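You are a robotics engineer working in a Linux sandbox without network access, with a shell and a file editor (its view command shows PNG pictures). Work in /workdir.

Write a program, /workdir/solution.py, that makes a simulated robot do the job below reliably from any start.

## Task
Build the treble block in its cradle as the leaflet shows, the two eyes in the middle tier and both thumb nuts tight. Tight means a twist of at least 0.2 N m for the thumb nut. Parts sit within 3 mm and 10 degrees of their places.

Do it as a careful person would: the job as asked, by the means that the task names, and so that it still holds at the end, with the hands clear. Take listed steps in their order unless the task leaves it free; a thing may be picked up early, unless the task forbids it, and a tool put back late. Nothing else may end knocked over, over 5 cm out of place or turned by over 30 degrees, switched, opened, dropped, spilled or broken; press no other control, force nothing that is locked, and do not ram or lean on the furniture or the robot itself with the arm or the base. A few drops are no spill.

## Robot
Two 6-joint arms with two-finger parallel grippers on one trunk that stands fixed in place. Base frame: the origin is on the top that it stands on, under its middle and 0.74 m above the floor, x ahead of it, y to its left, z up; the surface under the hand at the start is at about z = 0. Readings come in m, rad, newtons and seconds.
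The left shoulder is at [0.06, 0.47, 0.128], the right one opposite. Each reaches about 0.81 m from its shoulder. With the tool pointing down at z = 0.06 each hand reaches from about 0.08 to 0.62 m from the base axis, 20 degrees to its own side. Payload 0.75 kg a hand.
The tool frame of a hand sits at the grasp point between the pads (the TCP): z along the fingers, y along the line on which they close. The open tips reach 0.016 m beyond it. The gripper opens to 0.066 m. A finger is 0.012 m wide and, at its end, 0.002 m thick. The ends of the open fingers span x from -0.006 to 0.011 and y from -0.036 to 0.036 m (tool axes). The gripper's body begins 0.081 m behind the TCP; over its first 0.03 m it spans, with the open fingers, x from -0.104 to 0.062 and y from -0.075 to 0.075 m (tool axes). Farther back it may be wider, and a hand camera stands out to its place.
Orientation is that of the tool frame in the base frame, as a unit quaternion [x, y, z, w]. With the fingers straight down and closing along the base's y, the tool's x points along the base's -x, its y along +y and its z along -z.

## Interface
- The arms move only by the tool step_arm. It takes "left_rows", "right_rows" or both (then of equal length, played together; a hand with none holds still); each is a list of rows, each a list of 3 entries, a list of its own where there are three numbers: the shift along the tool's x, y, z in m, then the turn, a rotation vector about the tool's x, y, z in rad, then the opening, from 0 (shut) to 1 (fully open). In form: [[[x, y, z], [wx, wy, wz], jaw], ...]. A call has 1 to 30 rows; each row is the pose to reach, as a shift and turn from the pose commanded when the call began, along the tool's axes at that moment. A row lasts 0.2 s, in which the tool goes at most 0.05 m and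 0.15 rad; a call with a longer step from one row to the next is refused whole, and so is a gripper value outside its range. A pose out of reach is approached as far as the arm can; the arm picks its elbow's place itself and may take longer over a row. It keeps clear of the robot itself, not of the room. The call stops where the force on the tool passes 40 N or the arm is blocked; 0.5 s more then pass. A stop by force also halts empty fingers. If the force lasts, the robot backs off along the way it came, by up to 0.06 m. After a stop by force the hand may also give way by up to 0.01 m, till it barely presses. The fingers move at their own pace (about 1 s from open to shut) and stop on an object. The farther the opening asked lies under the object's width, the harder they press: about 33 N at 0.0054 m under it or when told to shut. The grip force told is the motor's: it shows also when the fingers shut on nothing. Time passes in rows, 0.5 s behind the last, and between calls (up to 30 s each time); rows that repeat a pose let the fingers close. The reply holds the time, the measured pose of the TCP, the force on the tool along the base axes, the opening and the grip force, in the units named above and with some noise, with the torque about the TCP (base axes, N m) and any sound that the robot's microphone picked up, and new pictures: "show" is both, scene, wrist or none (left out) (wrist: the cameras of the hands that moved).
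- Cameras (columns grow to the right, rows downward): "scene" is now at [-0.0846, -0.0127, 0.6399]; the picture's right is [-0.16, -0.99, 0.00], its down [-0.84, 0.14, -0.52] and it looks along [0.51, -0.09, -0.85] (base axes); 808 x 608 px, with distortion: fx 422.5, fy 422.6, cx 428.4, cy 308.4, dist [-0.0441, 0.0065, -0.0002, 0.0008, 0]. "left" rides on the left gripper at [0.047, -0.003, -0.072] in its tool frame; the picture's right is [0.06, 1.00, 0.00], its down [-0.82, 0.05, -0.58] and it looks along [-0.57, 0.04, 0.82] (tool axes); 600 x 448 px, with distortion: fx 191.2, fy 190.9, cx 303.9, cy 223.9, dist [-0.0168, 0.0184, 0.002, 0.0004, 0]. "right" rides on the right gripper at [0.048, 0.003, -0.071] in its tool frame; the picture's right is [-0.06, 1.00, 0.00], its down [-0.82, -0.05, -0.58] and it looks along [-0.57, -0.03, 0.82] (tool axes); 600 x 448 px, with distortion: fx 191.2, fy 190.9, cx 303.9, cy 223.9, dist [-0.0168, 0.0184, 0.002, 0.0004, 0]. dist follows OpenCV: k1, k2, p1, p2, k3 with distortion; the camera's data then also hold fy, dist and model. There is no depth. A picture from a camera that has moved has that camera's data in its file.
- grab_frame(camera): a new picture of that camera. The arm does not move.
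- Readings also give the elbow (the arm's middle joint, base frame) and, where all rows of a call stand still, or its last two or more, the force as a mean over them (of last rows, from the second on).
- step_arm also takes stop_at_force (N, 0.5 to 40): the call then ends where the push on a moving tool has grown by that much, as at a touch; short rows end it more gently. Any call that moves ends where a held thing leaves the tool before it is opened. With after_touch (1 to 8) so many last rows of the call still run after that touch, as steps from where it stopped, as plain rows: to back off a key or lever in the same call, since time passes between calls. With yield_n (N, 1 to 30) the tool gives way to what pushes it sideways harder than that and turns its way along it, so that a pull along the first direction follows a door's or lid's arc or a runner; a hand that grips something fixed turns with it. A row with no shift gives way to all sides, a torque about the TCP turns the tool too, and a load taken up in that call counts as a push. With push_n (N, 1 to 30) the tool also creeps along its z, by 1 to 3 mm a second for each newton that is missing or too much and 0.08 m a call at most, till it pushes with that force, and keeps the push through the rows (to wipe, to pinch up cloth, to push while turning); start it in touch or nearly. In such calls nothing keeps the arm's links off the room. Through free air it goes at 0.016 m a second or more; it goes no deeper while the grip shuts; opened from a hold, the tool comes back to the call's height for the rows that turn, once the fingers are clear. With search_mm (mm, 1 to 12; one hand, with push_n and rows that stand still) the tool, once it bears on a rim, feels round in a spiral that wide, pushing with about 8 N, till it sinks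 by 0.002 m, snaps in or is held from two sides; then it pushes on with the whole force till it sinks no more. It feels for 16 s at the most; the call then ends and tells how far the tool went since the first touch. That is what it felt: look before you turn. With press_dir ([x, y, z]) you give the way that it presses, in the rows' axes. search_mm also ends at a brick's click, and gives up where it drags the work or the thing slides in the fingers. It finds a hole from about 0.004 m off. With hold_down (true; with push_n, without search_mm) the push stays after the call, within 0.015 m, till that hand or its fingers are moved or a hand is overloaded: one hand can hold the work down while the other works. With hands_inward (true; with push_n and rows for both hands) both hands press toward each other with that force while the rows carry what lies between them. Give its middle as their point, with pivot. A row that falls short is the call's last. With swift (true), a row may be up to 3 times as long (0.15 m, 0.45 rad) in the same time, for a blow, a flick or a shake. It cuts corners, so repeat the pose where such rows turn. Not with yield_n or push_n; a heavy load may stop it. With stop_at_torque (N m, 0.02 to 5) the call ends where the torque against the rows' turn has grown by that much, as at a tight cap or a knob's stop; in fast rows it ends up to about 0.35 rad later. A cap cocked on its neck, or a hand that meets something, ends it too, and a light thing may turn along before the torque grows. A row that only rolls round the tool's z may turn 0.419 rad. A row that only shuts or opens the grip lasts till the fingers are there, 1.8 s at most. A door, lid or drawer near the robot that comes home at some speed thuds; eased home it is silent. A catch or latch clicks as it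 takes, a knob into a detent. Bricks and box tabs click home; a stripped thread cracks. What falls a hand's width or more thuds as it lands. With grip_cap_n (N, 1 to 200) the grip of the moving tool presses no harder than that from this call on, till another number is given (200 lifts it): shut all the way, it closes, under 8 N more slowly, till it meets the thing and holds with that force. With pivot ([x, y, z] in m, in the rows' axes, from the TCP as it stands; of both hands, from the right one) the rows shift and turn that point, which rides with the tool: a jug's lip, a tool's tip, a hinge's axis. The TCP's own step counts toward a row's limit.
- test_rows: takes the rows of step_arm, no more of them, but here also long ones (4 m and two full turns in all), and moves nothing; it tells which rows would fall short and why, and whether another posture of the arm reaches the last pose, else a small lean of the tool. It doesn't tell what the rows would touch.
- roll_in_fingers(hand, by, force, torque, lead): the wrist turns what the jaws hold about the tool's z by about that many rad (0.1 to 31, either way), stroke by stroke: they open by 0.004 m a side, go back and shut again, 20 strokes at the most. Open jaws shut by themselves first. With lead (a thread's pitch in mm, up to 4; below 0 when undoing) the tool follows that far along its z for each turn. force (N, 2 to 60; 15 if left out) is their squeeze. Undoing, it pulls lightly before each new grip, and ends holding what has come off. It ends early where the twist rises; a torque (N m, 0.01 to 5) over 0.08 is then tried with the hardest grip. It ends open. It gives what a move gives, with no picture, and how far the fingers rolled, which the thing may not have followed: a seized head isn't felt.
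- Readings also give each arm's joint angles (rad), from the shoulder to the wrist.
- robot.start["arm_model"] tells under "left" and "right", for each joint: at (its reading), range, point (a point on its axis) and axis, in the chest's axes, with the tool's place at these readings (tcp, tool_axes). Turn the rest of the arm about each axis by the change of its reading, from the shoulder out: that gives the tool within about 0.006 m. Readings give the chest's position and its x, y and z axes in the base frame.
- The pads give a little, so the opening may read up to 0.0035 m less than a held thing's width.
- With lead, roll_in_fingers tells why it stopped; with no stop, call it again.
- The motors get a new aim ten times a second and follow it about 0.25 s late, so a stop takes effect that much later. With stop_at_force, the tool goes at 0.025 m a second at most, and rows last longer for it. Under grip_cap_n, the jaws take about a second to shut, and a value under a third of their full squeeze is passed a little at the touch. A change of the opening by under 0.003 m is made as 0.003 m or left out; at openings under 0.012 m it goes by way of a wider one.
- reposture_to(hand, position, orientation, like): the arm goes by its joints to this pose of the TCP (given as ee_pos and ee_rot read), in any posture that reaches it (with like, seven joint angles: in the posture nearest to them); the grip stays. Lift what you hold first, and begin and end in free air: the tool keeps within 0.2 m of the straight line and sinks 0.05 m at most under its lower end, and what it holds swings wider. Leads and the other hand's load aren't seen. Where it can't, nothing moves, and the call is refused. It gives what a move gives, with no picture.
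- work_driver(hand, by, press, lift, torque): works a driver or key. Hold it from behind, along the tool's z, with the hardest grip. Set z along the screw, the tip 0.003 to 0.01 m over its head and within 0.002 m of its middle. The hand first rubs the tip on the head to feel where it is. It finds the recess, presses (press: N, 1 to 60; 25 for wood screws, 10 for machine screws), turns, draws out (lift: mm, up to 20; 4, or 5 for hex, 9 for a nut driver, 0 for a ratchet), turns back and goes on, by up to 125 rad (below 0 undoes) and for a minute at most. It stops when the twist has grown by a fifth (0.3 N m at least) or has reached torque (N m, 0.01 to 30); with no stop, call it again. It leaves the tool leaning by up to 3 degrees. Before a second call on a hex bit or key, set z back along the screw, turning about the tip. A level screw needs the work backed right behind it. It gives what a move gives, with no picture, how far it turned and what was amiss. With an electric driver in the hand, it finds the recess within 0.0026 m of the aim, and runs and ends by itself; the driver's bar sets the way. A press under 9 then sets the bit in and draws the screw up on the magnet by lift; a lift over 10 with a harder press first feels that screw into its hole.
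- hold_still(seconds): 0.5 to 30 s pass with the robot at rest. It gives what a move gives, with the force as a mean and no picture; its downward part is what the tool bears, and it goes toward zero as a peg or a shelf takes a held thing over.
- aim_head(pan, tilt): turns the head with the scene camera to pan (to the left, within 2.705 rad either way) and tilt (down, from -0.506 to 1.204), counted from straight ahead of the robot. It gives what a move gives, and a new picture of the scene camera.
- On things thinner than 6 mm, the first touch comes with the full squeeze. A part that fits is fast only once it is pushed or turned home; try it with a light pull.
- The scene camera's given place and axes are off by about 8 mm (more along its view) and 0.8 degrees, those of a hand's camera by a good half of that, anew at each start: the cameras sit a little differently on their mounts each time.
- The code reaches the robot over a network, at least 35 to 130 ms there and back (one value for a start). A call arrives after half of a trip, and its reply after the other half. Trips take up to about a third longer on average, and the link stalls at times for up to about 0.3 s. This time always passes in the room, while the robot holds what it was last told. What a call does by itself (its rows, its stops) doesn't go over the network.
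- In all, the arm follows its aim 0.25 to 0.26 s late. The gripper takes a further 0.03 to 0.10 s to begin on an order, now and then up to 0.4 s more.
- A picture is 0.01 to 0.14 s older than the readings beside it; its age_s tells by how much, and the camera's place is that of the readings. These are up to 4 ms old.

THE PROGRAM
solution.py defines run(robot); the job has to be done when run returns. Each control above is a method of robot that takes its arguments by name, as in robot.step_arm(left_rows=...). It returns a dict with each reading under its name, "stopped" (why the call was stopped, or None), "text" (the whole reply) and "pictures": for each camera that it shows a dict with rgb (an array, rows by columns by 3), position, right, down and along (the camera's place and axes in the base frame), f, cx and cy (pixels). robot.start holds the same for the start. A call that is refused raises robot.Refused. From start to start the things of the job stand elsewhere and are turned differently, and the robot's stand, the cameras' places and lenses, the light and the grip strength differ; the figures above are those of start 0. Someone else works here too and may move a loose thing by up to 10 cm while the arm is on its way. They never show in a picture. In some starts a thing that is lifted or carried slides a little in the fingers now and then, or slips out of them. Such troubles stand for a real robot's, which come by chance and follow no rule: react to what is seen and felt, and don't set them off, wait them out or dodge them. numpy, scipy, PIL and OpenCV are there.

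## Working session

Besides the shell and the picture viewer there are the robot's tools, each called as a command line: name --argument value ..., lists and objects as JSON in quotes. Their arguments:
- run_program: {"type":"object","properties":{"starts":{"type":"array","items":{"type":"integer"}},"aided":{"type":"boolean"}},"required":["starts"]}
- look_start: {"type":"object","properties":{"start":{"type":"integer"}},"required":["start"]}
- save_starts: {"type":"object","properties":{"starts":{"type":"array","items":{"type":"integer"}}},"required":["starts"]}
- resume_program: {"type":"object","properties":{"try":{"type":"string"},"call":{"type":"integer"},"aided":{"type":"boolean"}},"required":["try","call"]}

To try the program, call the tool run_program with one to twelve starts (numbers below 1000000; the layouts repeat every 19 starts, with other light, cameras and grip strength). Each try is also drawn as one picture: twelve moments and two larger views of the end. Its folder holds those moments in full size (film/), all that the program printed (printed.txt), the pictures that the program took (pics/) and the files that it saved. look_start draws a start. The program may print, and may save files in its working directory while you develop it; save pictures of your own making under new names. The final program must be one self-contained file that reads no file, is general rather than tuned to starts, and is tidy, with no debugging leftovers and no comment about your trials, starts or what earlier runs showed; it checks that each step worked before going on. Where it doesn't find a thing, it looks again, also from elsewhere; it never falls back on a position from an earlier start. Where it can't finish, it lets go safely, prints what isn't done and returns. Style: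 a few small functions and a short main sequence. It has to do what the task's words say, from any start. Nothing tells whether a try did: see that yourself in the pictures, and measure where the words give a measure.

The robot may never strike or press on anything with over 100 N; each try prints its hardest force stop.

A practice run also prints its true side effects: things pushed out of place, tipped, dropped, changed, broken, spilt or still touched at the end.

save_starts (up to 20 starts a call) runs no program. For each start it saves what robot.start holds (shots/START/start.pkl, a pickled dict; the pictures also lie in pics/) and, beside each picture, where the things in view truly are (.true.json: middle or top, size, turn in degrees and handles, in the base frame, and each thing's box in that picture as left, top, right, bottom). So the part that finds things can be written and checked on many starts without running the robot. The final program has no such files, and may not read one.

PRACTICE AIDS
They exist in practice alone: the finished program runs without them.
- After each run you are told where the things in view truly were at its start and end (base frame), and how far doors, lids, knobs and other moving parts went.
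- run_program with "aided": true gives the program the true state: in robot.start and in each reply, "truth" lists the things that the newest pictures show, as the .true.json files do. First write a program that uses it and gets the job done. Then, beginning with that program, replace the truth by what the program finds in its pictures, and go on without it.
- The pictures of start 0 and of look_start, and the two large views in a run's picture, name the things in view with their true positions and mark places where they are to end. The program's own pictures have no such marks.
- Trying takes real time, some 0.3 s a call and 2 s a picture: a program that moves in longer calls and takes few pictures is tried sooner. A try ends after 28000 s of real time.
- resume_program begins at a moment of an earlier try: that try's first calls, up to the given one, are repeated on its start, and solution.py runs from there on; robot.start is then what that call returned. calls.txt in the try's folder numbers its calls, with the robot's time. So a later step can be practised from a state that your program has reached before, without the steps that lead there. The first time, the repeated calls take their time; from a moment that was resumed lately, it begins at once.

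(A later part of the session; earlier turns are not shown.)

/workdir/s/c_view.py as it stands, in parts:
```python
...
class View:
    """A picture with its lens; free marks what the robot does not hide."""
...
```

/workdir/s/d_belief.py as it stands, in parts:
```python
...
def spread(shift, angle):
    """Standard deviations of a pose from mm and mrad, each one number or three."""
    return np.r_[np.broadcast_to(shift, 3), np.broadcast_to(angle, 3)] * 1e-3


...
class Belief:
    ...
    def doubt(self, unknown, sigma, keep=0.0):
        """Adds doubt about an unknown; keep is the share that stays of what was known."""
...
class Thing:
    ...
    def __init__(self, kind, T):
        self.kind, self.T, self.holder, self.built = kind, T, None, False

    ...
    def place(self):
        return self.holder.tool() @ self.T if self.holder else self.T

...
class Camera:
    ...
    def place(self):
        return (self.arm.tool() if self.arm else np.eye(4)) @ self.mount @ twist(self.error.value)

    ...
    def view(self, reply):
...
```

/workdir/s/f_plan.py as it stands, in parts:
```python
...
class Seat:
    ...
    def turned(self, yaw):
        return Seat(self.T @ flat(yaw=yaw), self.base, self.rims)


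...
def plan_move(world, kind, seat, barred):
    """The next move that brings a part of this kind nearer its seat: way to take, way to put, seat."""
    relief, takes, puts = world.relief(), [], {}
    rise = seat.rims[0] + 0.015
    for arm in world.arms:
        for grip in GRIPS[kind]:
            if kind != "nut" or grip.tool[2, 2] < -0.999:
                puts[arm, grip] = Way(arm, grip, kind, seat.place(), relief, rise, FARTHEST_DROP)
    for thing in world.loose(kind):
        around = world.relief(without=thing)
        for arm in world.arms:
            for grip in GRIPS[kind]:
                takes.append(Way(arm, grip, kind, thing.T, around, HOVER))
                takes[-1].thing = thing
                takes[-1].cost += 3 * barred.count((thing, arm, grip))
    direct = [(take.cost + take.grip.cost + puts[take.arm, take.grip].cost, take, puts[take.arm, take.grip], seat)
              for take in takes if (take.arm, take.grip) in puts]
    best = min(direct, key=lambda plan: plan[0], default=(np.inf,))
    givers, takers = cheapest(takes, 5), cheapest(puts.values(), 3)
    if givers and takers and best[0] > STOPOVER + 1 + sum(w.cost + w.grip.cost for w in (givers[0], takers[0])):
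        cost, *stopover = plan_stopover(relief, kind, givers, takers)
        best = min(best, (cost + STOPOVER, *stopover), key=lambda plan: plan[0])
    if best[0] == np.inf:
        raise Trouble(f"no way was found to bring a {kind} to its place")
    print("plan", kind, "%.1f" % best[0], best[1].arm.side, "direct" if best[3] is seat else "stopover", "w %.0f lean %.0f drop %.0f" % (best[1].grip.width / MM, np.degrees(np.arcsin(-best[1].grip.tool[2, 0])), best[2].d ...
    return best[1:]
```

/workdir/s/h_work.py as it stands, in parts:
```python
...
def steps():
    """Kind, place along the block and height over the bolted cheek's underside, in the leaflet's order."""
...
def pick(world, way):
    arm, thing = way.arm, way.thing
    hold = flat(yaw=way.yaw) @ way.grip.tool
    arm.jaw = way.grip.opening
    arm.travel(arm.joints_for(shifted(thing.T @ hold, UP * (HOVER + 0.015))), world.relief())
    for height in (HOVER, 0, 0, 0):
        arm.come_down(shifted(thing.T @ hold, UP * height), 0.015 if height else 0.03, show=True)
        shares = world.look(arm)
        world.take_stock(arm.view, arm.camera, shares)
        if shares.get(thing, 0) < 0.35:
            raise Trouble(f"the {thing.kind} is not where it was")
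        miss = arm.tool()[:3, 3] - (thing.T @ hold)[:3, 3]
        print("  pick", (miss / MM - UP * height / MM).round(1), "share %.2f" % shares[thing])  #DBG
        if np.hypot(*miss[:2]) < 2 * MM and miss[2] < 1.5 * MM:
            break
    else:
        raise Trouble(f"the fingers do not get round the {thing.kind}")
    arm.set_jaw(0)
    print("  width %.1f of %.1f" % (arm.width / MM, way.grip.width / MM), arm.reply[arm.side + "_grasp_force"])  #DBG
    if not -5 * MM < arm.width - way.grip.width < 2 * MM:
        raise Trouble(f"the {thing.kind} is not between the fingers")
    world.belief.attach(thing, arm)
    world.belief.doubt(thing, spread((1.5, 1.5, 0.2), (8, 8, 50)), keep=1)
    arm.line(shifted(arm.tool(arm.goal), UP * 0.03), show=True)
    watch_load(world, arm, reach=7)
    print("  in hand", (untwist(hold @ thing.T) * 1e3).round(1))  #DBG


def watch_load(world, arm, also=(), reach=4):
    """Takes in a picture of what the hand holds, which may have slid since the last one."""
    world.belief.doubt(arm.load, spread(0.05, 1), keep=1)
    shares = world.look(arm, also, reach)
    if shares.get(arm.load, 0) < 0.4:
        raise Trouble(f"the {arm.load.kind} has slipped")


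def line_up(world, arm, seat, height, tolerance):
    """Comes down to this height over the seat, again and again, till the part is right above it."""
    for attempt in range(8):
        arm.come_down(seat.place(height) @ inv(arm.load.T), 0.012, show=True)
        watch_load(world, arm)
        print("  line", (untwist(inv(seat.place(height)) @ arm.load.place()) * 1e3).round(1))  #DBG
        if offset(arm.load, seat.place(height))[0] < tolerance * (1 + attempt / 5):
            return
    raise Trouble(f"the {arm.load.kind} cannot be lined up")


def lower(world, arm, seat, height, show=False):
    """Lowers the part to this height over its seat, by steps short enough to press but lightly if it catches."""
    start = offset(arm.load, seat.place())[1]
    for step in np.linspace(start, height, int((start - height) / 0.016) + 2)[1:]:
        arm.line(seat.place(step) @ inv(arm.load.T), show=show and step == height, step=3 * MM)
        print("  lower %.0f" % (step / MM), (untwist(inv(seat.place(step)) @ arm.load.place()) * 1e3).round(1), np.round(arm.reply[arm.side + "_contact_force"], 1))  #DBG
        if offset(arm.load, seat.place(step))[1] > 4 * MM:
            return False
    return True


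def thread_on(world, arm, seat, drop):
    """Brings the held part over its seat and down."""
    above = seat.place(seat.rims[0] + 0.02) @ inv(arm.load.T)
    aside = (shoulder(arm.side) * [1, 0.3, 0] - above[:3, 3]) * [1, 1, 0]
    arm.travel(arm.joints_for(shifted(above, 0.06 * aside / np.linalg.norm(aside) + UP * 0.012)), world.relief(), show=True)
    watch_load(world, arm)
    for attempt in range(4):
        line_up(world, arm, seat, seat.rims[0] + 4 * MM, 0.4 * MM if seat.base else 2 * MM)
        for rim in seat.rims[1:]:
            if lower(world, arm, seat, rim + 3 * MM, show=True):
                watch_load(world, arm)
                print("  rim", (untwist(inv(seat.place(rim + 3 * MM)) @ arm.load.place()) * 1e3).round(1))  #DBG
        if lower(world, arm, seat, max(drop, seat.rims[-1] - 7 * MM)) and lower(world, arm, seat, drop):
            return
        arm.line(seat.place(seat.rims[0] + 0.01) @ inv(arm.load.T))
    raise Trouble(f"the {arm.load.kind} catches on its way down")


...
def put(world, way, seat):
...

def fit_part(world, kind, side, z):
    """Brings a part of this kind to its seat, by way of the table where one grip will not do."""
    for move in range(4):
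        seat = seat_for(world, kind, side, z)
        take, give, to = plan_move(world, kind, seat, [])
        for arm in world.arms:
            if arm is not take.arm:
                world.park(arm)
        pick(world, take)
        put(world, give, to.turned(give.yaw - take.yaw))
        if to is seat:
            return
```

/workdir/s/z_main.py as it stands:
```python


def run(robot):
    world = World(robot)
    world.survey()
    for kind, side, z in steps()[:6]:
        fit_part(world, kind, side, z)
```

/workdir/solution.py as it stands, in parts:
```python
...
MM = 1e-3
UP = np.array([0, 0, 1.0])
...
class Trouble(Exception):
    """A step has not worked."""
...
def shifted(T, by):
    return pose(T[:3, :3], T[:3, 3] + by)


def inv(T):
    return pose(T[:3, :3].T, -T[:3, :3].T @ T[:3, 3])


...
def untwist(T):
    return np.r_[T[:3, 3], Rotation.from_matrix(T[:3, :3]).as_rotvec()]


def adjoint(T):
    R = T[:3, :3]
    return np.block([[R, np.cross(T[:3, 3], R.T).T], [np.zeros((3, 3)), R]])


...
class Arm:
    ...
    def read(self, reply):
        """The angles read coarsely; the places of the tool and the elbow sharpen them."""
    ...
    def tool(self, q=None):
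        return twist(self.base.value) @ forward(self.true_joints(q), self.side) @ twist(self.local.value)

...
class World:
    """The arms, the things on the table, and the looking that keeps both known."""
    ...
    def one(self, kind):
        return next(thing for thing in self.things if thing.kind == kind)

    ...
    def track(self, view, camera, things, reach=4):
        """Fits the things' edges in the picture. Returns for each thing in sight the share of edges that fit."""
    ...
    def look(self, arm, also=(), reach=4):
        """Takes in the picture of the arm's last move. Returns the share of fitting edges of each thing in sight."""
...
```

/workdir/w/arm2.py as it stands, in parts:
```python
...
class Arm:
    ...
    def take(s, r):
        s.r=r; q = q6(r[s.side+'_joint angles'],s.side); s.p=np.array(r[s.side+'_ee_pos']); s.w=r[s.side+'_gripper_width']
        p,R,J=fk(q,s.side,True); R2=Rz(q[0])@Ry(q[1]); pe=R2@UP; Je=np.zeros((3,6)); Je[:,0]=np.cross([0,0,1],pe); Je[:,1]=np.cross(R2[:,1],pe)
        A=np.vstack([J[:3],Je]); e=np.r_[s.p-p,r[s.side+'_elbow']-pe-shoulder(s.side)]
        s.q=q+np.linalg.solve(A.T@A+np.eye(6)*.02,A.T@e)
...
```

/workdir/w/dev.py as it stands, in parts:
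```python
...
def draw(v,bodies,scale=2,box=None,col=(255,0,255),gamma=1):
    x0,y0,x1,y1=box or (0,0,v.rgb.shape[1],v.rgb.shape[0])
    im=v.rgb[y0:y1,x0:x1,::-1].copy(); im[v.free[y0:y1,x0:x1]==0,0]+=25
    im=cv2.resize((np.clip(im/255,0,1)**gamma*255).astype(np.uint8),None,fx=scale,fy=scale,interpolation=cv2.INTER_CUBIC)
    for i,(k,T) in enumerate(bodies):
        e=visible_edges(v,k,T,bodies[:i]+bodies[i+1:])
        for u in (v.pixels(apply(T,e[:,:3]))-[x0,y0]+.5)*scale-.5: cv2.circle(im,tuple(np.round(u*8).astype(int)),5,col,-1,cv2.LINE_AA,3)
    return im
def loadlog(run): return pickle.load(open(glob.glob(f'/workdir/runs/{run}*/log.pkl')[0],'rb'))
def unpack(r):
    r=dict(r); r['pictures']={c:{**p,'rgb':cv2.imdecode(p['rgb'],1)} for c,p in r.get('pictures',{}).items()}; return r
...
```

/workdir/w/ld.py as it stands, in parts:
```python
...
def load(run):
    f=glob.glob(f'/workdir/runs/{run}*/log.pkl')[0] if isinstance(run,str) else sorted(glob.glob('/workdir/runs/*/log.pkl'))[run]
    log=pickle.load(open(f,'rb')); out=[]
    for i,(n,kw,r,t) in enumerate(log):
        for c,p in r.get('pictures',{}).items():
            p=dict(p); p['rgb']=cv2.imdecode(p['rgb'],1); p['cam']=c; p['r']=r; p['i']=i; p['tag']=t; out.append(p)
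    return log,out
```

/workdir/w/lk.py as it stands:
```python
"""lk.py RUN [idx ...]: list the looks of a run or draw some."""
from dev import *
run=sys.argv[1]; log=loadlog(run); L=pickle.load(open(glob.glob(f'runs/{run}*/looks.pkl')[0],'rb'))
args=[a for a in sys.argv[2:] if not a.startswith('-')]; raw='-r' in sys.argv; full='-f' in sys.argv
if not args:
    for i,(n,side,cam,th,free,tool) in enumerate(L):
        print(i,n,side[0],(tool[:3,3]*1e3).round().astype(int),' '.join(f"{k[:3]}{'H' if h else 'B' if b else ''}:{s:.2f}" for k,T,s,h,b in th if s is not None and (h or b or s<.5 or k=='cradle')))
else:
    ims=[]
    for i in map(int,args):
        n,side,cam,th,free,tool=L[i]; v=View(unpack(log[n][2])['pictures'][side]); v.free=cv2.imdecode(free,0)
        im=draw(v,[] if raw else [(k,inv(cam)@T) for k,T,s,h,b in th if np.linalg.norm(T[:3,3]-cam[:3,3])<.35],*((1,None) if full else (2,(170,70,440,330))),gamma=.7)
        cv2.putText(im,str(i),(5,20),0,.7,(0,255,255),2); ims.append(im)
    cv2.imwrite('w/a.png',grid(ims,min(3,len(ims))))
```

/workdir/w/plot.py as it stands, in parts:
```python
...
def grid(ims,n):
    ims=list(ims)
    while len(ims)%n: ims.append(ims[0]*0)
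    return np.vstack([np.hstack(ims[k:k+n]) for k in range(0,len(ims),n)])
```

View /workdir/w/a.png

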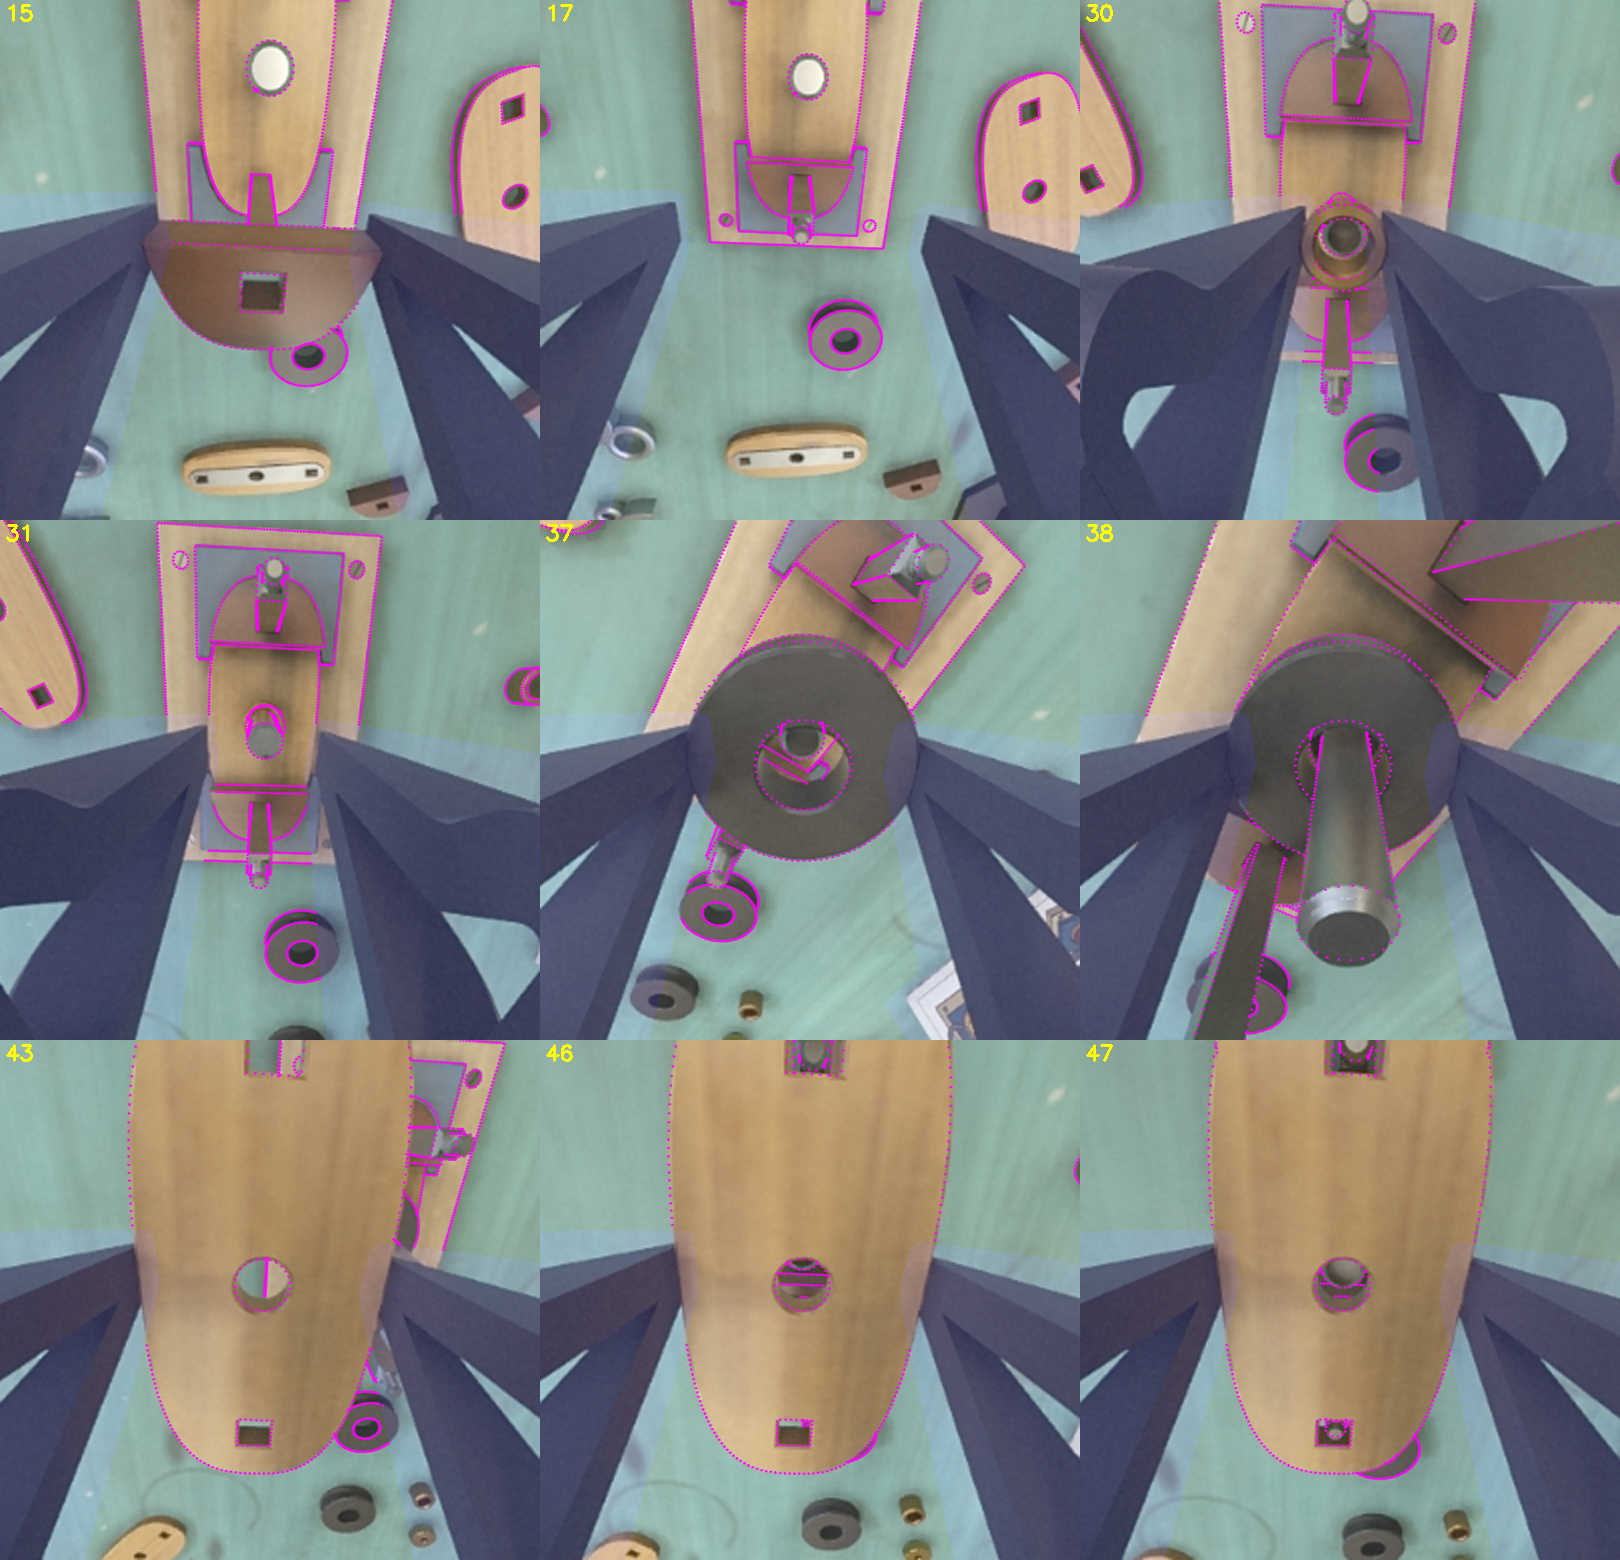

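```bash
cd /workdir
cat > w/log2.py <<'E'

# ---- dev wrapper
import pickle as _pk, io as _io, time as _tm
np.set_printoptions(precision=3, suppress=True, linewidth=170)
class Logged:
    def __init__(s, robot):
        s._r=robot; s.start=robot.start; s.Refused=robot.Refused; s.log=[('start',{},s._strip(robot.start),None)]; s.base=0
    def _strip(s,r):
        r=dict(r)
        r['pictures']={c:{k:(cv2.imencode('.png',v,[cv2.IMWRITE_PNG_COMPRESSION,1])[1] if k=='rgb' else v) for k,v in p.items()} for c,p in r.get('pictures',{}).items()}
        return r
    def __getattr__(s,name):
        f=getattr(s._r,name)
        def call(**kw):
            r=f(**kw); s.log.append((name,kw,s._strip(r),None)); return r
        return call
LOOKS=[]; STATES={}; DETAIL=[]
def _debug(w,arm,shares):
    cam=arm.camera.place()
    LOOKS.append((len(w.robot.log)-1 if hasattr(w.robot,'log') else 0,arm.side,cam,[(t.kind,t.place(),shares.get(t),bool(t.holder),t.built) for t in w.things],cv2.imencode('.png',arm.view.free)[1],arm.tool()))
World.debug=_debug
class _P(_pk.Pickler):
    def persistent_id(s,o):
        if isinstance(o,Logged): return 'robot'
        if isinstance(o,View): return 'none'
        if isinstance(o,dict) and 'pictures' in o: return 'reply'
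        if isinstance(o,type) and globals().get(o.__name__) is o: return o.__name__
class _U(_pk.Unpickler):
    def persistent_load(s,n): return {'robot':ROBOT,'none':None,'reply':ROBOT.start}[n] if n in('robot','none','reply') else globals()[n]
_fit=fit_part; _steps=steps; _print=print
def print(*a):
    line=' '.join(map(str,a)); DETAIL.append(f'[{ROBOT.base+len(ROBOT.log)-1} L{len(LOOKS)-1}] {line}')
    if not line.startswith(('  ','plan','left [','right [','table','poor')): _print(DETAIL[-1])
def fit_part(world,*step):
    f=_io.BytesIO(); _P(f).dump(world); k=_steps().index(step); STATES[k]=(ROBOT.base+len(ROBOT.log)-1,f.getvalue()); print('  STEP',k,step[0])
    return _fit(world,*step)
_run=run
def run(robot):
    global ROBOT,World,steps
    ROBOT=Logged(robot); t=_tm.time()
    if robot.start['t']>0:
        ROBOT.base,blob=RESUME; w=_U(_io.BytesIO(blob)).load(); w.survey=lambda:None; World=lambda r:w; steps=lambda:_steps()[RESUME_STEP:]
        for a in w.arms: a.read(robot.start)
        type(w).survey=lambda s:None; del w.survey
    try: _run(ROBOT)
    finally:
        _pk.dump(ROBOT.log,open('log.pkl','wb')); _pk.dump(LOOKS,open('looks.pkl','wb')); _pk.dump(STATES,open('states.pkl','wb'))
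        open('detail.txt','w').write('\n'.join(DETAIL)+'\n'); _print('real %.0f cpu %.0f'%(_tm.time()-t,_tm.process_time()))
E
cat > mk <<'E'
#!/bin/bash
cd /workdir
if [ "$1" = final ]; then cat s/[a-z]_*.py | grep -v '#DBG' > solution.py
else cat s/[a-z]_*.py w/log2.py > solution.py; fi
if [ "$1" = from ]; then python3 - "$2" "$3" <<'P'
import sys,glob,pickle,base64,zlib
d=glob.glob(f'runs/{sys.argv[1]}*/states.pkl')[0]; n,blob=pickle.load(open(d,'rb'))[int(sys.argv[2])]
open('solution.py','a').write(f"import base64,zlib\nRESUME=({n},zlib.decompress(base64.b64decode({base64.b64encode(zlib.compress(blob))!r}))); RESUME_STEP={sys.argv[2]}\n")
print(d.split('/')[1],'call',n)
P
fi
python3 -m py_compile solution.py
E
python3 - <<'E'
p='/workdir/s/h_work.py'; s=open(p).read()
a=s.index('def watch_load'); b=s.index('def line_up')
s=s[:a]+'''def watch_load(world, arm, reach=4):
    """Takes in a picture of what the hand holds, which may have slid since the last one."""
    thing = arm.load
    world.belief.doubt(thing, spread(0.1, 2), keep=1)
    share = world.look(arm, reach=reach).get(thing, 0)
    if share < 0.8 * thing.share:
        world.belief.doubt(thing, adjoint(inv(thing.T)) * spread((4, 0.5, 4), (15, 120, 30)), keep=1)
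        before = thing.T  #DBG
        for wide in (20, 6):
            world.track(arm.view, arm.camera, [thing], wide)
        print("slid?", thing.kind, "%.2f %.2f" % (thing.share, share), (untwist(thing.T @ inv(before)) * 1e3).round(1))  #DBG
        share = world.look(arm).get(thing, 0)
    if share < 0.45:
        raise Trouble(f"the {thing.kind} has slipped")
    thing.share = share


'''+s[b:]
s=s.replace('''    arm.line(shifted(arm.tool(arm.goal), UP * 0.03), show=True)
''','''    arm.line(shifted(arm.tool(arm.goal), UP * 0.03), show=True)
    thing.share = shares[thing]
''')
s=s.replace("int((start - height) / 0.016) + 2","int((start - height) / 0.024) + 2").replace("step=3 * MM)","step=4 * MM)")
s=s.replace("0.4 * MM if seat.base else 2 * MM","0.6 * MM if seat.base else 2 * MM")
s=s.replace('''        if lower(world, arm, seat, max(drop, seat.rims[-1] - 7 * MM)) and lower(world, arm, seat, drop):
''','''        if all(lower(world, arm, seat, height) for height in sorted({max(drop, seat.rims[-1] - 7 * MM), drop})[::-1]):
''')
s=s.replace('''        put(world, give, to.turned(give.yaw - take.yaw))
''','''        (screw_on if kind == "nut" and to is seat else put)(world, give, to.turned(give.yaw - take.yaw))
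''')
s=s.replace('''def fit_part(''','''def screw_on(world, way, seat):
    arm, nut = way.arm, way.arm.load
    thread_on(world, arm, seat, 0)
    for height in (-3 * MM, -6 * MM):
        lower(world, arm, seat, height, show=True)
        watch_load(world, arm)
    for k in range(8):
        reply = world.robot.roll_in_fingers(hand=arm.side, by=12.0, lead=1.0, torque=0.35)
        arm.read(reply)
        print("roll", (arm.tool()[:3, 3] - seat.place()[:3, 3]).round(4), arm.q[5].round(2), reply["stopped"], reply["text"][-500:])
        print([(t["centre"], t["yaw"]) for t in world.robot.grab_frame(camera=arm.side).get("truth", []) if "nut" in t["name"]])
        if reply["stopped"]:
            break
    raise Trouble("test")


def fit_part(''')
open(p,'w').write(s)
p='/workdir/s/f_plan.py'; s=open(p).read()
s=s.replace('rise = seat.rims[0] + 0.015','rise = seat.rims[0] + 0.012')
open(p,'w').write(s)
p='/workdir/s/d_belief.py'; s=open(p).read()
s=s.replace("self.kind, self.T, self.holder, self.built = kind, T, None, False","self.kind, self.T, self.holder, self.built, self.share = kind, T, None, False, 1.0")
open(p,'w').write(s)
p='/workdir/s/z_main.py'; s=open(p).read()
open(p,'w').write(s.replace('steps()[:6]','steps()'))
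E
./mk
```

```text
(no output)
```

run_program --starts '[4,12]' --aided true

```text
start 4: the program crashed; ended at 312 s after 72 calls; force stops 0; side effects: block spacerb is still touched; picture: runs/019_start4/film.png
truly, at the start (base frame, m): bolted cheek middle [0.453, 0.21, 0.054], turned 56.0 degrees; wooden spacer middle [0.219, 0.405, 0.009], turned 115.0 degrees; wooden spacer middle [0.235, -0.009, 0.009], turned 28.0 degrees; sheave bush middle [0.111, 0.096, 0.008], turned 167.0 degrees; block sheave middle [0.303, 0.24, 0.008], turned 20.0 degrees; block partition middle [0.198, 0.13, 0.005], turned -67.0 degrees; large eye spacer middle [0.486, 0.346, 0.009], turned 142.0 degrees; small eye spacer middle [0.504, 0.462, 0.009], turned -20.0 degrees; sheave bush middle [0.491, 0.104, 0.008], turned 79.0 degrees; block sheave middle [0.378, -0.187, 0.008], turned -102.0 degrees; block partition middle [0.172, -0.271, 0.005], turned -127.0 degrees; wooden spacer middle [0.367, 0.486, 0.009], turned 50.0 degrees; wooden spacer middle [0.109, 0.276, 0.009], turned 144.0 degrees; sheave bush middle [0.444, -0.163, 0.008], turned 140.0 degrees; block sheave middle [0.373, -0.078, 0.008], turned -128.0 degrees; strapped cheek middle [0.333, 0.367, 0.007], turned 6.0 degrees
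truly, at the end (base frame, m): bolted cheek middle [0.34, 0.08, 0.066], turned 91.0 degrees; wooden spacer middle [0.219, 0.405, 0.009], turned 115.0 degrees; wooden spacer middle [0.339, 0.129, 0.143], turned 91.0 degrees; sheave bush middle [0.111, 0.096, 0.008], turned 167.0 degrees; block sheave middle [0.303, 0.24, 0.008], turned 20.0 degrees; block partition middle [0.198, 0.13, 0.005], turned -67.0 degrees; large eye spacer middle [0.486, 0.346, 0.009], turned 142.0 degrees; small eye spacer middle [0.504, 0.462, 0.009], turned -20.0 degrees; sheave bush middle [0.491, 0.104, 0.008], turned 79.0 degrees; block sheave middle [0.378, -0.187, 0.008], turned -102.0 degrees; block partition middle [0.172, -0.271, 0.005], turned -127.0 degrees; wooden spacer middle [0.367, 0.486, 0.009], turned 50.0 degrees; wooden spacer middle [0.109, 0.276, 0.009], turned 144.0 degrees; sheave bush middle [0.444, -0.163, 0.008], turned 140.0 degrees; block sheave middle [0.373, -0.078, 0.008], turned -128.0 degrees; strapped cheek middle [0.333, 0.367, 0.007], turned 6.0 degrees
[7 L-1] add nut [ 0.476 -0.247] 1.41
[60 L16] slid? wooden spacer 0.81 0.15 [ -0.2  -0.2  -3.3   2.7 119.5  -6.8]
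[66 L20] slid? wooden spacer 0.86 0.15 [ -0.5  -0.2  -3.2 -17.8 121.6  -7.4]
[72 L24] slid? wooden spacer 0.88 0.00 [ 0.3 -0.2 -0.3  1.4 -0.4 -0.1]
real 285 cpu 38
Traceback (most recent call last):
  File "solution.py", line 1406, in run
    try: _run(ROBOT)
         ~~~~^^^^^^^
  File "solution.py", line 1361, in run
    fit_part(world, kind, side, z)
    ~~~~~~~~^^^^^^^^^^^^^^^^^^^^^^
  File "solution.py", line 1397, in fit_part
    return _fit(world,*step)
  File "solution.py", line 1352, in fit_part
    (screw_on if kind == "nut" and to is seat else put)(world, give, to.turned(give.yaw - take.yaw))
    ~~~~~~~~~~~~~~~~~~~~~~~~~~~~~~~~~~~~~~~~~~~~~~~~~~~^^^^^^^^^^^^^^^^^^^^^^^^^^^^^^^^^^^^^^^^^^^^^
  File "solution.py", line 1317, in put
    thread_on(world, arm, seat, way.drop)
    ~~~~~~~~~^^^^^^^^^^^^^^^^^^^^^^^^^^^^
  File "solution.py", line 1296, in thread_on
    line_up(world, arm, seat, seat.rims[0] + 4 * MM, 0.6 * MM if seat.base else 2 * MM)
    ~~~~~~~^^^^^^^^^^^^^^^^^^^^^^^^^^^^^^^^^^^^^^^^^^^^^^^^^^^^^^^^^^^^^^^^^^^^^^^^^^^^
  File "solution.py", line 1271, in line_up
    watch_load(world, arm)
    ~~~~~~~~~~^^^^^^^^^^^^
  File "solution.py", line 1263, in watch_load
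    raise Trouble(f"the {thing.kind} has slipped")
<run_path>.Trouble: the wooden spacer has slipped

start 12: the program crashed; ended at 334 s after 82 calls; force stops 0; side effects: block spacera is still touched; picture: runs/019_start12/film.png
truly, at the start (base frame, m): bolted cheek middle [0.411, 0.312, 0.054], turned -59.0 degrees; wooden spacer middle [0.382, 0.135, 0.009], turned 63.0 degrees; wooden spacer middle [0.46, 0.127, 0.009], turned -17.0 degrees; sheave bush middle [0.123, -0.33, 0.008], turned 162.0 degrees; block sheave middle [0.424, -0.203, 0.008], turned 44.0 degrees; block partition middle [0.148, -0.051, 0.005], turned -136.0 degrees; large eye spacer middle [0.255, 0.265, 0.009], turned -91.0 degrees; small eye spacer middle [0.211, 0.483, 0.009], turned -100.0 degrees; sheave bush middle [0.258, -0.257, 0.008], turned -106.0 degrees; block sheave middle [0.447, -0.056, 0.008], turned 67.0 degrees; block partition middle [0.48, -0.305, 0.005], turned -158.0 degrees; wooden spacer middle [0.162, 0.059, 0.009], turned 71.0 degrees; wooden spacer middle [0.101, 0.314, 0.009], turned -4.0 degrees; sheave bush middle [0.381, 0.047, 0.008], turned 140.0 degrees; block sheave middle [0.269, -0.098, 0.008], turned 109.0 degrees; strapped cheek middle [0.175, 0.165, 0.007], turned 16.0 degrees
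truly, at the end (base frame, m): bolted cheek middle [0.29, 0.029, 0.066], turned -90.0 degrees; wooden spacer middle [0.382, 0.135, 0.009], turned 63.0 degrees; wooden spacer middle [0.46, 0.127, 0.009], turned -17.0 degrees; sheave bush middle [0.123, -0.33, 0.008], turned 162.0 degrees; block sheave middle [0.424, -0.203, 0.008], turned 44.0 degrees; block partition middle [0.148, -0.051, 0.005], turned -136.0 degrees; large eye spacer middle [0.255, 0.265, 0.009], turned -91.0 degrees; small eye spacer middle [0.211, 0.483, 0.009], turned -100.0 degrees; sheave bush middle [0.258, -0.257, 0.008], turned -106.0 degrees; block sheave middle [0.447, -0.056, 0.008], turned 67.0 degrees; block partition middle [0.48, -0.305, 0.005], turned -158.0 degrees; wooden spacer middle [0.29, 0.077, 0.142], turned 90.0 degrees; wooden spacer middle [0.101, 0.314, 0.009], turned -4.0 degrees; sheave bush middle [0.381, 0.047, 0.008], turned 140.0 degrees; block sheave middle [0.269, -0.098, 0.008], turned 109.0 degrees; strapped cheek middle [0.175, 0.165, 0.007], turned 16.0 degrees
[7 L-1] add nut [ 0.392 -0.118] 1.42
[59 L15] slid? wooden spacer 0.80 0.28 [-1.  -0.5 -1.7 12.2 83.9 -1.8]
[66 L20] slid? wooden spacer 0.66 0.35 [  0.    0.5  -2.8 -17.1 131.3 -12.1]
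[77 L26] slid? wooden spacer 0.93 0.72 [ 0.2  0.  -0.2 -3.9 -7.4 -9.4]
real 309 cpu 34
Traceback (most recent call last):
  File "solution.py", line 1406, in run
    try: _run(ROBOT)
         ~~~~^^^^^^^
  File "solution.py", line 1361, in run
    fit_part(world, kind, side, z)
    ~~~~~~~~^^^^^^^^^^^^^^^^^^^^^^
  File "solution.py", line 1397, in fit_part
    return _fit(world,*step)
  File "solution.py", line 1352, in fit_part
    (screw_on if kind == "nut" and to is seat else put)(world, give, to.turned(give.yaw - take.yaw))
    ~~~~~~~~~~~~~~~~~~~~~~~~~~~~~~~~~~~~~~~~~~~~~~~~~~~^^^^^^^^^^^^^^^^^^^^^^^^^^^^^^^^^^^^^^^^^^^^^
  File "solution.py", line 1317, in put
    thread_on(world, arm, seat, way.drop)
    ~~~~~~~~~^^^^^^^^^^^^^^^^^^^^^^^^^^^^
  File "solution.py", line 1304, in thread_on
    raise Trouble(f"the {arm.load.kind} catches on its way down")
<run_path>.Trouble: the wooden spacer catches on its way down
```

```bash
cd /workdir && sed -n '/STEP 1 /,$p' runs/019_start4/detail.txt | cut -c1-130; echo; sed -n '/STEP 1 /,$p' runs/019_start12/detail.txt | cut -c1-130
```

```text
[47 L8]   STEP 1 wooden spacer
[47 L8] plan wooden spacer 0.8 left direct w 53 lean 5 drop 0 take 0.4 put 0.2 [ 0.23 -0.01]
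[49 L9]   pick [ 0.2 -1.   3. ] share 0.63
[50 L10]   pick [-0.  -0.5  2. ] share 0.58
[51 L11]   pick [0.  0.1 0.7] share 0.60
[52 L11]   width 51.8 of 53.4 29.1
[53 L12]   in hand [ 0.5 -0.  -0.1 -0.2  3.1  9.6]
[55 L14]   line [-0.3  0.2 -0.2  1.  -0.7  0.3]
[56 L14]   lower 87 [-0.8  0.5 -0.2 -3.   4.6  2.6] [ 2.4 -3.2  6.1]
[56 L15]   rim [-0.6  0.8 -0.1 -4.3  4.7  2.8]
[57 L15]   lower 77 [ -0.4   0.4   2.9 -10.1   5.7   2.6] [ 3.8 -1.8 10.7]
[58 L15]   lower 60 [ -1.7   0.   10.5 -12.1  14.4  -2.9] [ 1.2 -1.5 18.5]
[60 L16] slid? wooden spacer 0.81 0.15 [ -0.2  -0.2  -3.3   2.7 119.5  -6.8]
[60 L17]   line [   1.7    0.5    5.7   -2.  -126.    12.8]
[61 L18]   line [ 0.1  0.4 -0.1 -2.9 -0.4  4.7]
[62 L18]   lower 87 [-0.5 -0.6  0.2 -2.6  0.6  4.6] [ 3.  -3.2  7.7]
[62 L19]   rim [-0.4 -0.5  0.3 -3.4 -0.5  5.6]
[63 L19]   lower 77 [-0.1 -0.4  3.  -3.4  2.7  7.5] [ 0.9 -1.6 10.3]
[64 L19]   lower 60 [ -0.7  -0.9  10.5 -10.7  15.8   2.8] [ 2.5 -2.  18.8]
[66 L20] slid? wooden spacer 0.86 0.15 [ -0.5  -0.2  -3.2 -17.8 121.6  -7.4]
[66 L21]   line [   1.5   -0.5    2.9  -18.  -121.8   14.9]
[67 L22]   line [-0.2 -0.2  1.1 -1.4 -0.5  2.2]
[68 L22]   lower 87 [-0.1  0.1  0.7  0.6 -1.3  2.6] [ 2.4 -2.7  6.9]
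[68 L23]   rim [-0.1  0.3  0.8 -0.4 -0.8  4.3]
[69 L23]   lower 77 [ 0.3  0.5  2.9 -3.8  2.1  3.8] [ 3.7 -1.7  9.2]
[70 L23]   lower 60 [ -1.8  -0.7   6.5 -11.2  13.1  -6.6] [ 2.4  0.  13. ]
[72 L24] slid? wooden spacer 0.88 0.00 [ 0.3 -0.2 -0.3  1.4 -0.4 -0.1]

[44 L5]   STEP 1 wooden spacer
[44 L5] plan wooden spacer 0.7 left direct w 53 lean 5 drop 0 take 0.2 put 0.2 [0.16 0.06]
[46 L6]   pick [ 0.2 -1.1  1.5] share 0.79
[47 L7]   pick [-1.5 -1.8  0.6] share 0.75
[48 L8]   pick [ 1.2 -0.1  0.6] share 0.77
[49 L8]   width 51.7 of 53.4 32.9
[50 L9]   in hand [-0.  -0.3  0.1  3.9 -2.7  4.1]
[52 L11]   line [ 0.   1.1 -0.1 -4.8  4.6 -0. ]
[53 L12]   line [ 1.1  0.3 -1.2  1.2 -1.9  4.9]
[54 L13]   line [ 0.3 -0.4  0.9  2.  -4.1  0.8]
[55 L13]   lower 87 [-0.7  0.2  0.2 -1.4 -0.2  0.5] [ 1.3 -1.1  5.6]
[55 L14]   rim [-0.8  0.4  0.3 -2.5  0.5  1.3]
[56 L14]   lower 77 [-0.7  0.   3.2 -8.6 -0.2 -1.5] [ 3.1 -2.2 11.1]
[57 L14]   lower 60 [ -1.   -0.4  11.  -12.6  17.   -8.4] [ 1.9 -2.6 19.9]
[59 L15] slid? wooden spacer 0.80 0.28 [-1.  -0.5 -1.7 12.2 83.9 -1.8]
[59 L16]   line [  1.1   1.1   2.3   9.  -85.1   2.3]
[60 L17]   line [-1.   0.1  0.2 -0.5 -2.1 -2.7]
[61 L18]   line [ 0.6  0.3  0.8  0.4 -1.7 -1.2]
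[62 L18]   lower 87 [-0.6 -0.5  0.1 -0.5  0.7  1.9] [ 0.8 -1.8  5.9]
[62 L19]   rim [-0.5 -0.5  0.1 -1.3 -1.6  1.5]
[63 L19]   lower 77 [-0.6  0.3  3.1 -1.   0.4  3.3] [0.  1.5 9.1]
[64 L19]   lower 60 [-1.5  0.1 11.9 -7.5 11.3  0.7] [ 1.1  0.3 22. ]
[66 L20] slid? wooden spacer 0.66 0.35 [  0.    0.5  -2.8 -17.1 131.3 -12.1]
[66 L21]   line [   2.7   -0.2    2.5  -14.2 -139.7   25.2]
[67 L22]   line [-1.2 -1.   1.  -5.  -3.8 -3. ]
[68 L23]   line [-0.8  0.4  0.3  2.2 -5.2  1.4]
[69 L24]   line [ 0.4 -0.8  0.2 -3.2  0.1 -0.3]
[70 L24]   lower 87 [-0.  -1.2  1.7 -6.1  1.3  1.8] [ 1.8 -0.6  6.9]
[70 L25]   rim [-0.2 -1.1  1.7 -6.   1.2  1.7]
[71 L25]   lower 77 [ 0.8 -0.3  2.2 -6.6  1.7  4.4] [ 1.7 -1.4  5.8]
[72 L25]   lower 59 [ 0.2  0.1  1.  -3.2  1.1 -4.2] [ 1.2 -2.2  6.2]
[73 L25]   lower 40 [ 0.1 -0.1  1.3 -1.3  0.6  1.6] [ 1.7 -0.7  5.4]
[74 L25]   lower 20 [ 0.1 -0.5  1.7 -2.7 -0.4  3.2] [ 1.7 -2.2  7.2]
[75 L25]   lower 0 [-0.3 -1.5 11.1 -5.2  8.7  7.1] [ 0.7  4.4 24.7]
[77 L26] slid? wooden spacer 0.93 0.72 [ 0.2  0.  -0.2 -3.9 -7.4 -9.4]
[77 L27]   line [ 1.3 -0.   0.3 -1.7  8.7 12.4]
[78 L28]   line [-0.1 -0.4  1.   0.5  2.1  5.6]
[79 L28]   lower 87 [0.2 0.6 0.5 3.9 1.5 0. ] [ 1.  -0.4  6.7]
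[79 L29]   rim [0.2 0.6 0.5 2.9 1.5 0.3]
[80 L29]   lower 77 [-0.3 -0.4  3.6 -0.4  4.2  0.5] [ 1.7 -1.1 13.5]
[81 L29]   lower 60 [  0.2  -1.2  13.3 -10.4  13.2  -6.5] [-0.2  5.4 21.1]
```

```bash
cd /workdir && cat > w/zoom.py <<'E'
"""zoom.py scale x0 y0 x1 y1 run:idx ... raw and overlaid crops"""
from dev import *
sc=int(sys.argv[1]); bx=tuple(map(int,sys.argv[2:6])); A=[];B=[]
for a in sys.argv[6:]:
    run,i=a.split(':'); log=loadlog(run); L=pickle.load(open(glob.glob(f'runs/{run}*/looks.pkl')[0],'rb'))
    n,side,cam,th,free,tool=L[int(i)]; v=View(unpack(log[n][2])['pictures'][side])
    A.append(draw(v,[],sc,bx,gamma=.6)); B.append(draw(v,[(k,inv(cam)@T) for k,T,s,h,b in th if np.linalg.norm(T[:3,3]-cam[:3,3])<.35],sc,bx,gamma=.6))
cv2.imwrite('w/a.png',grid(A+B,len(A)))
E
python3 w/zoom.py 5 255 160 355 270 019_start4:19 019_start4:23 018:16
```

```text
(no output)
```

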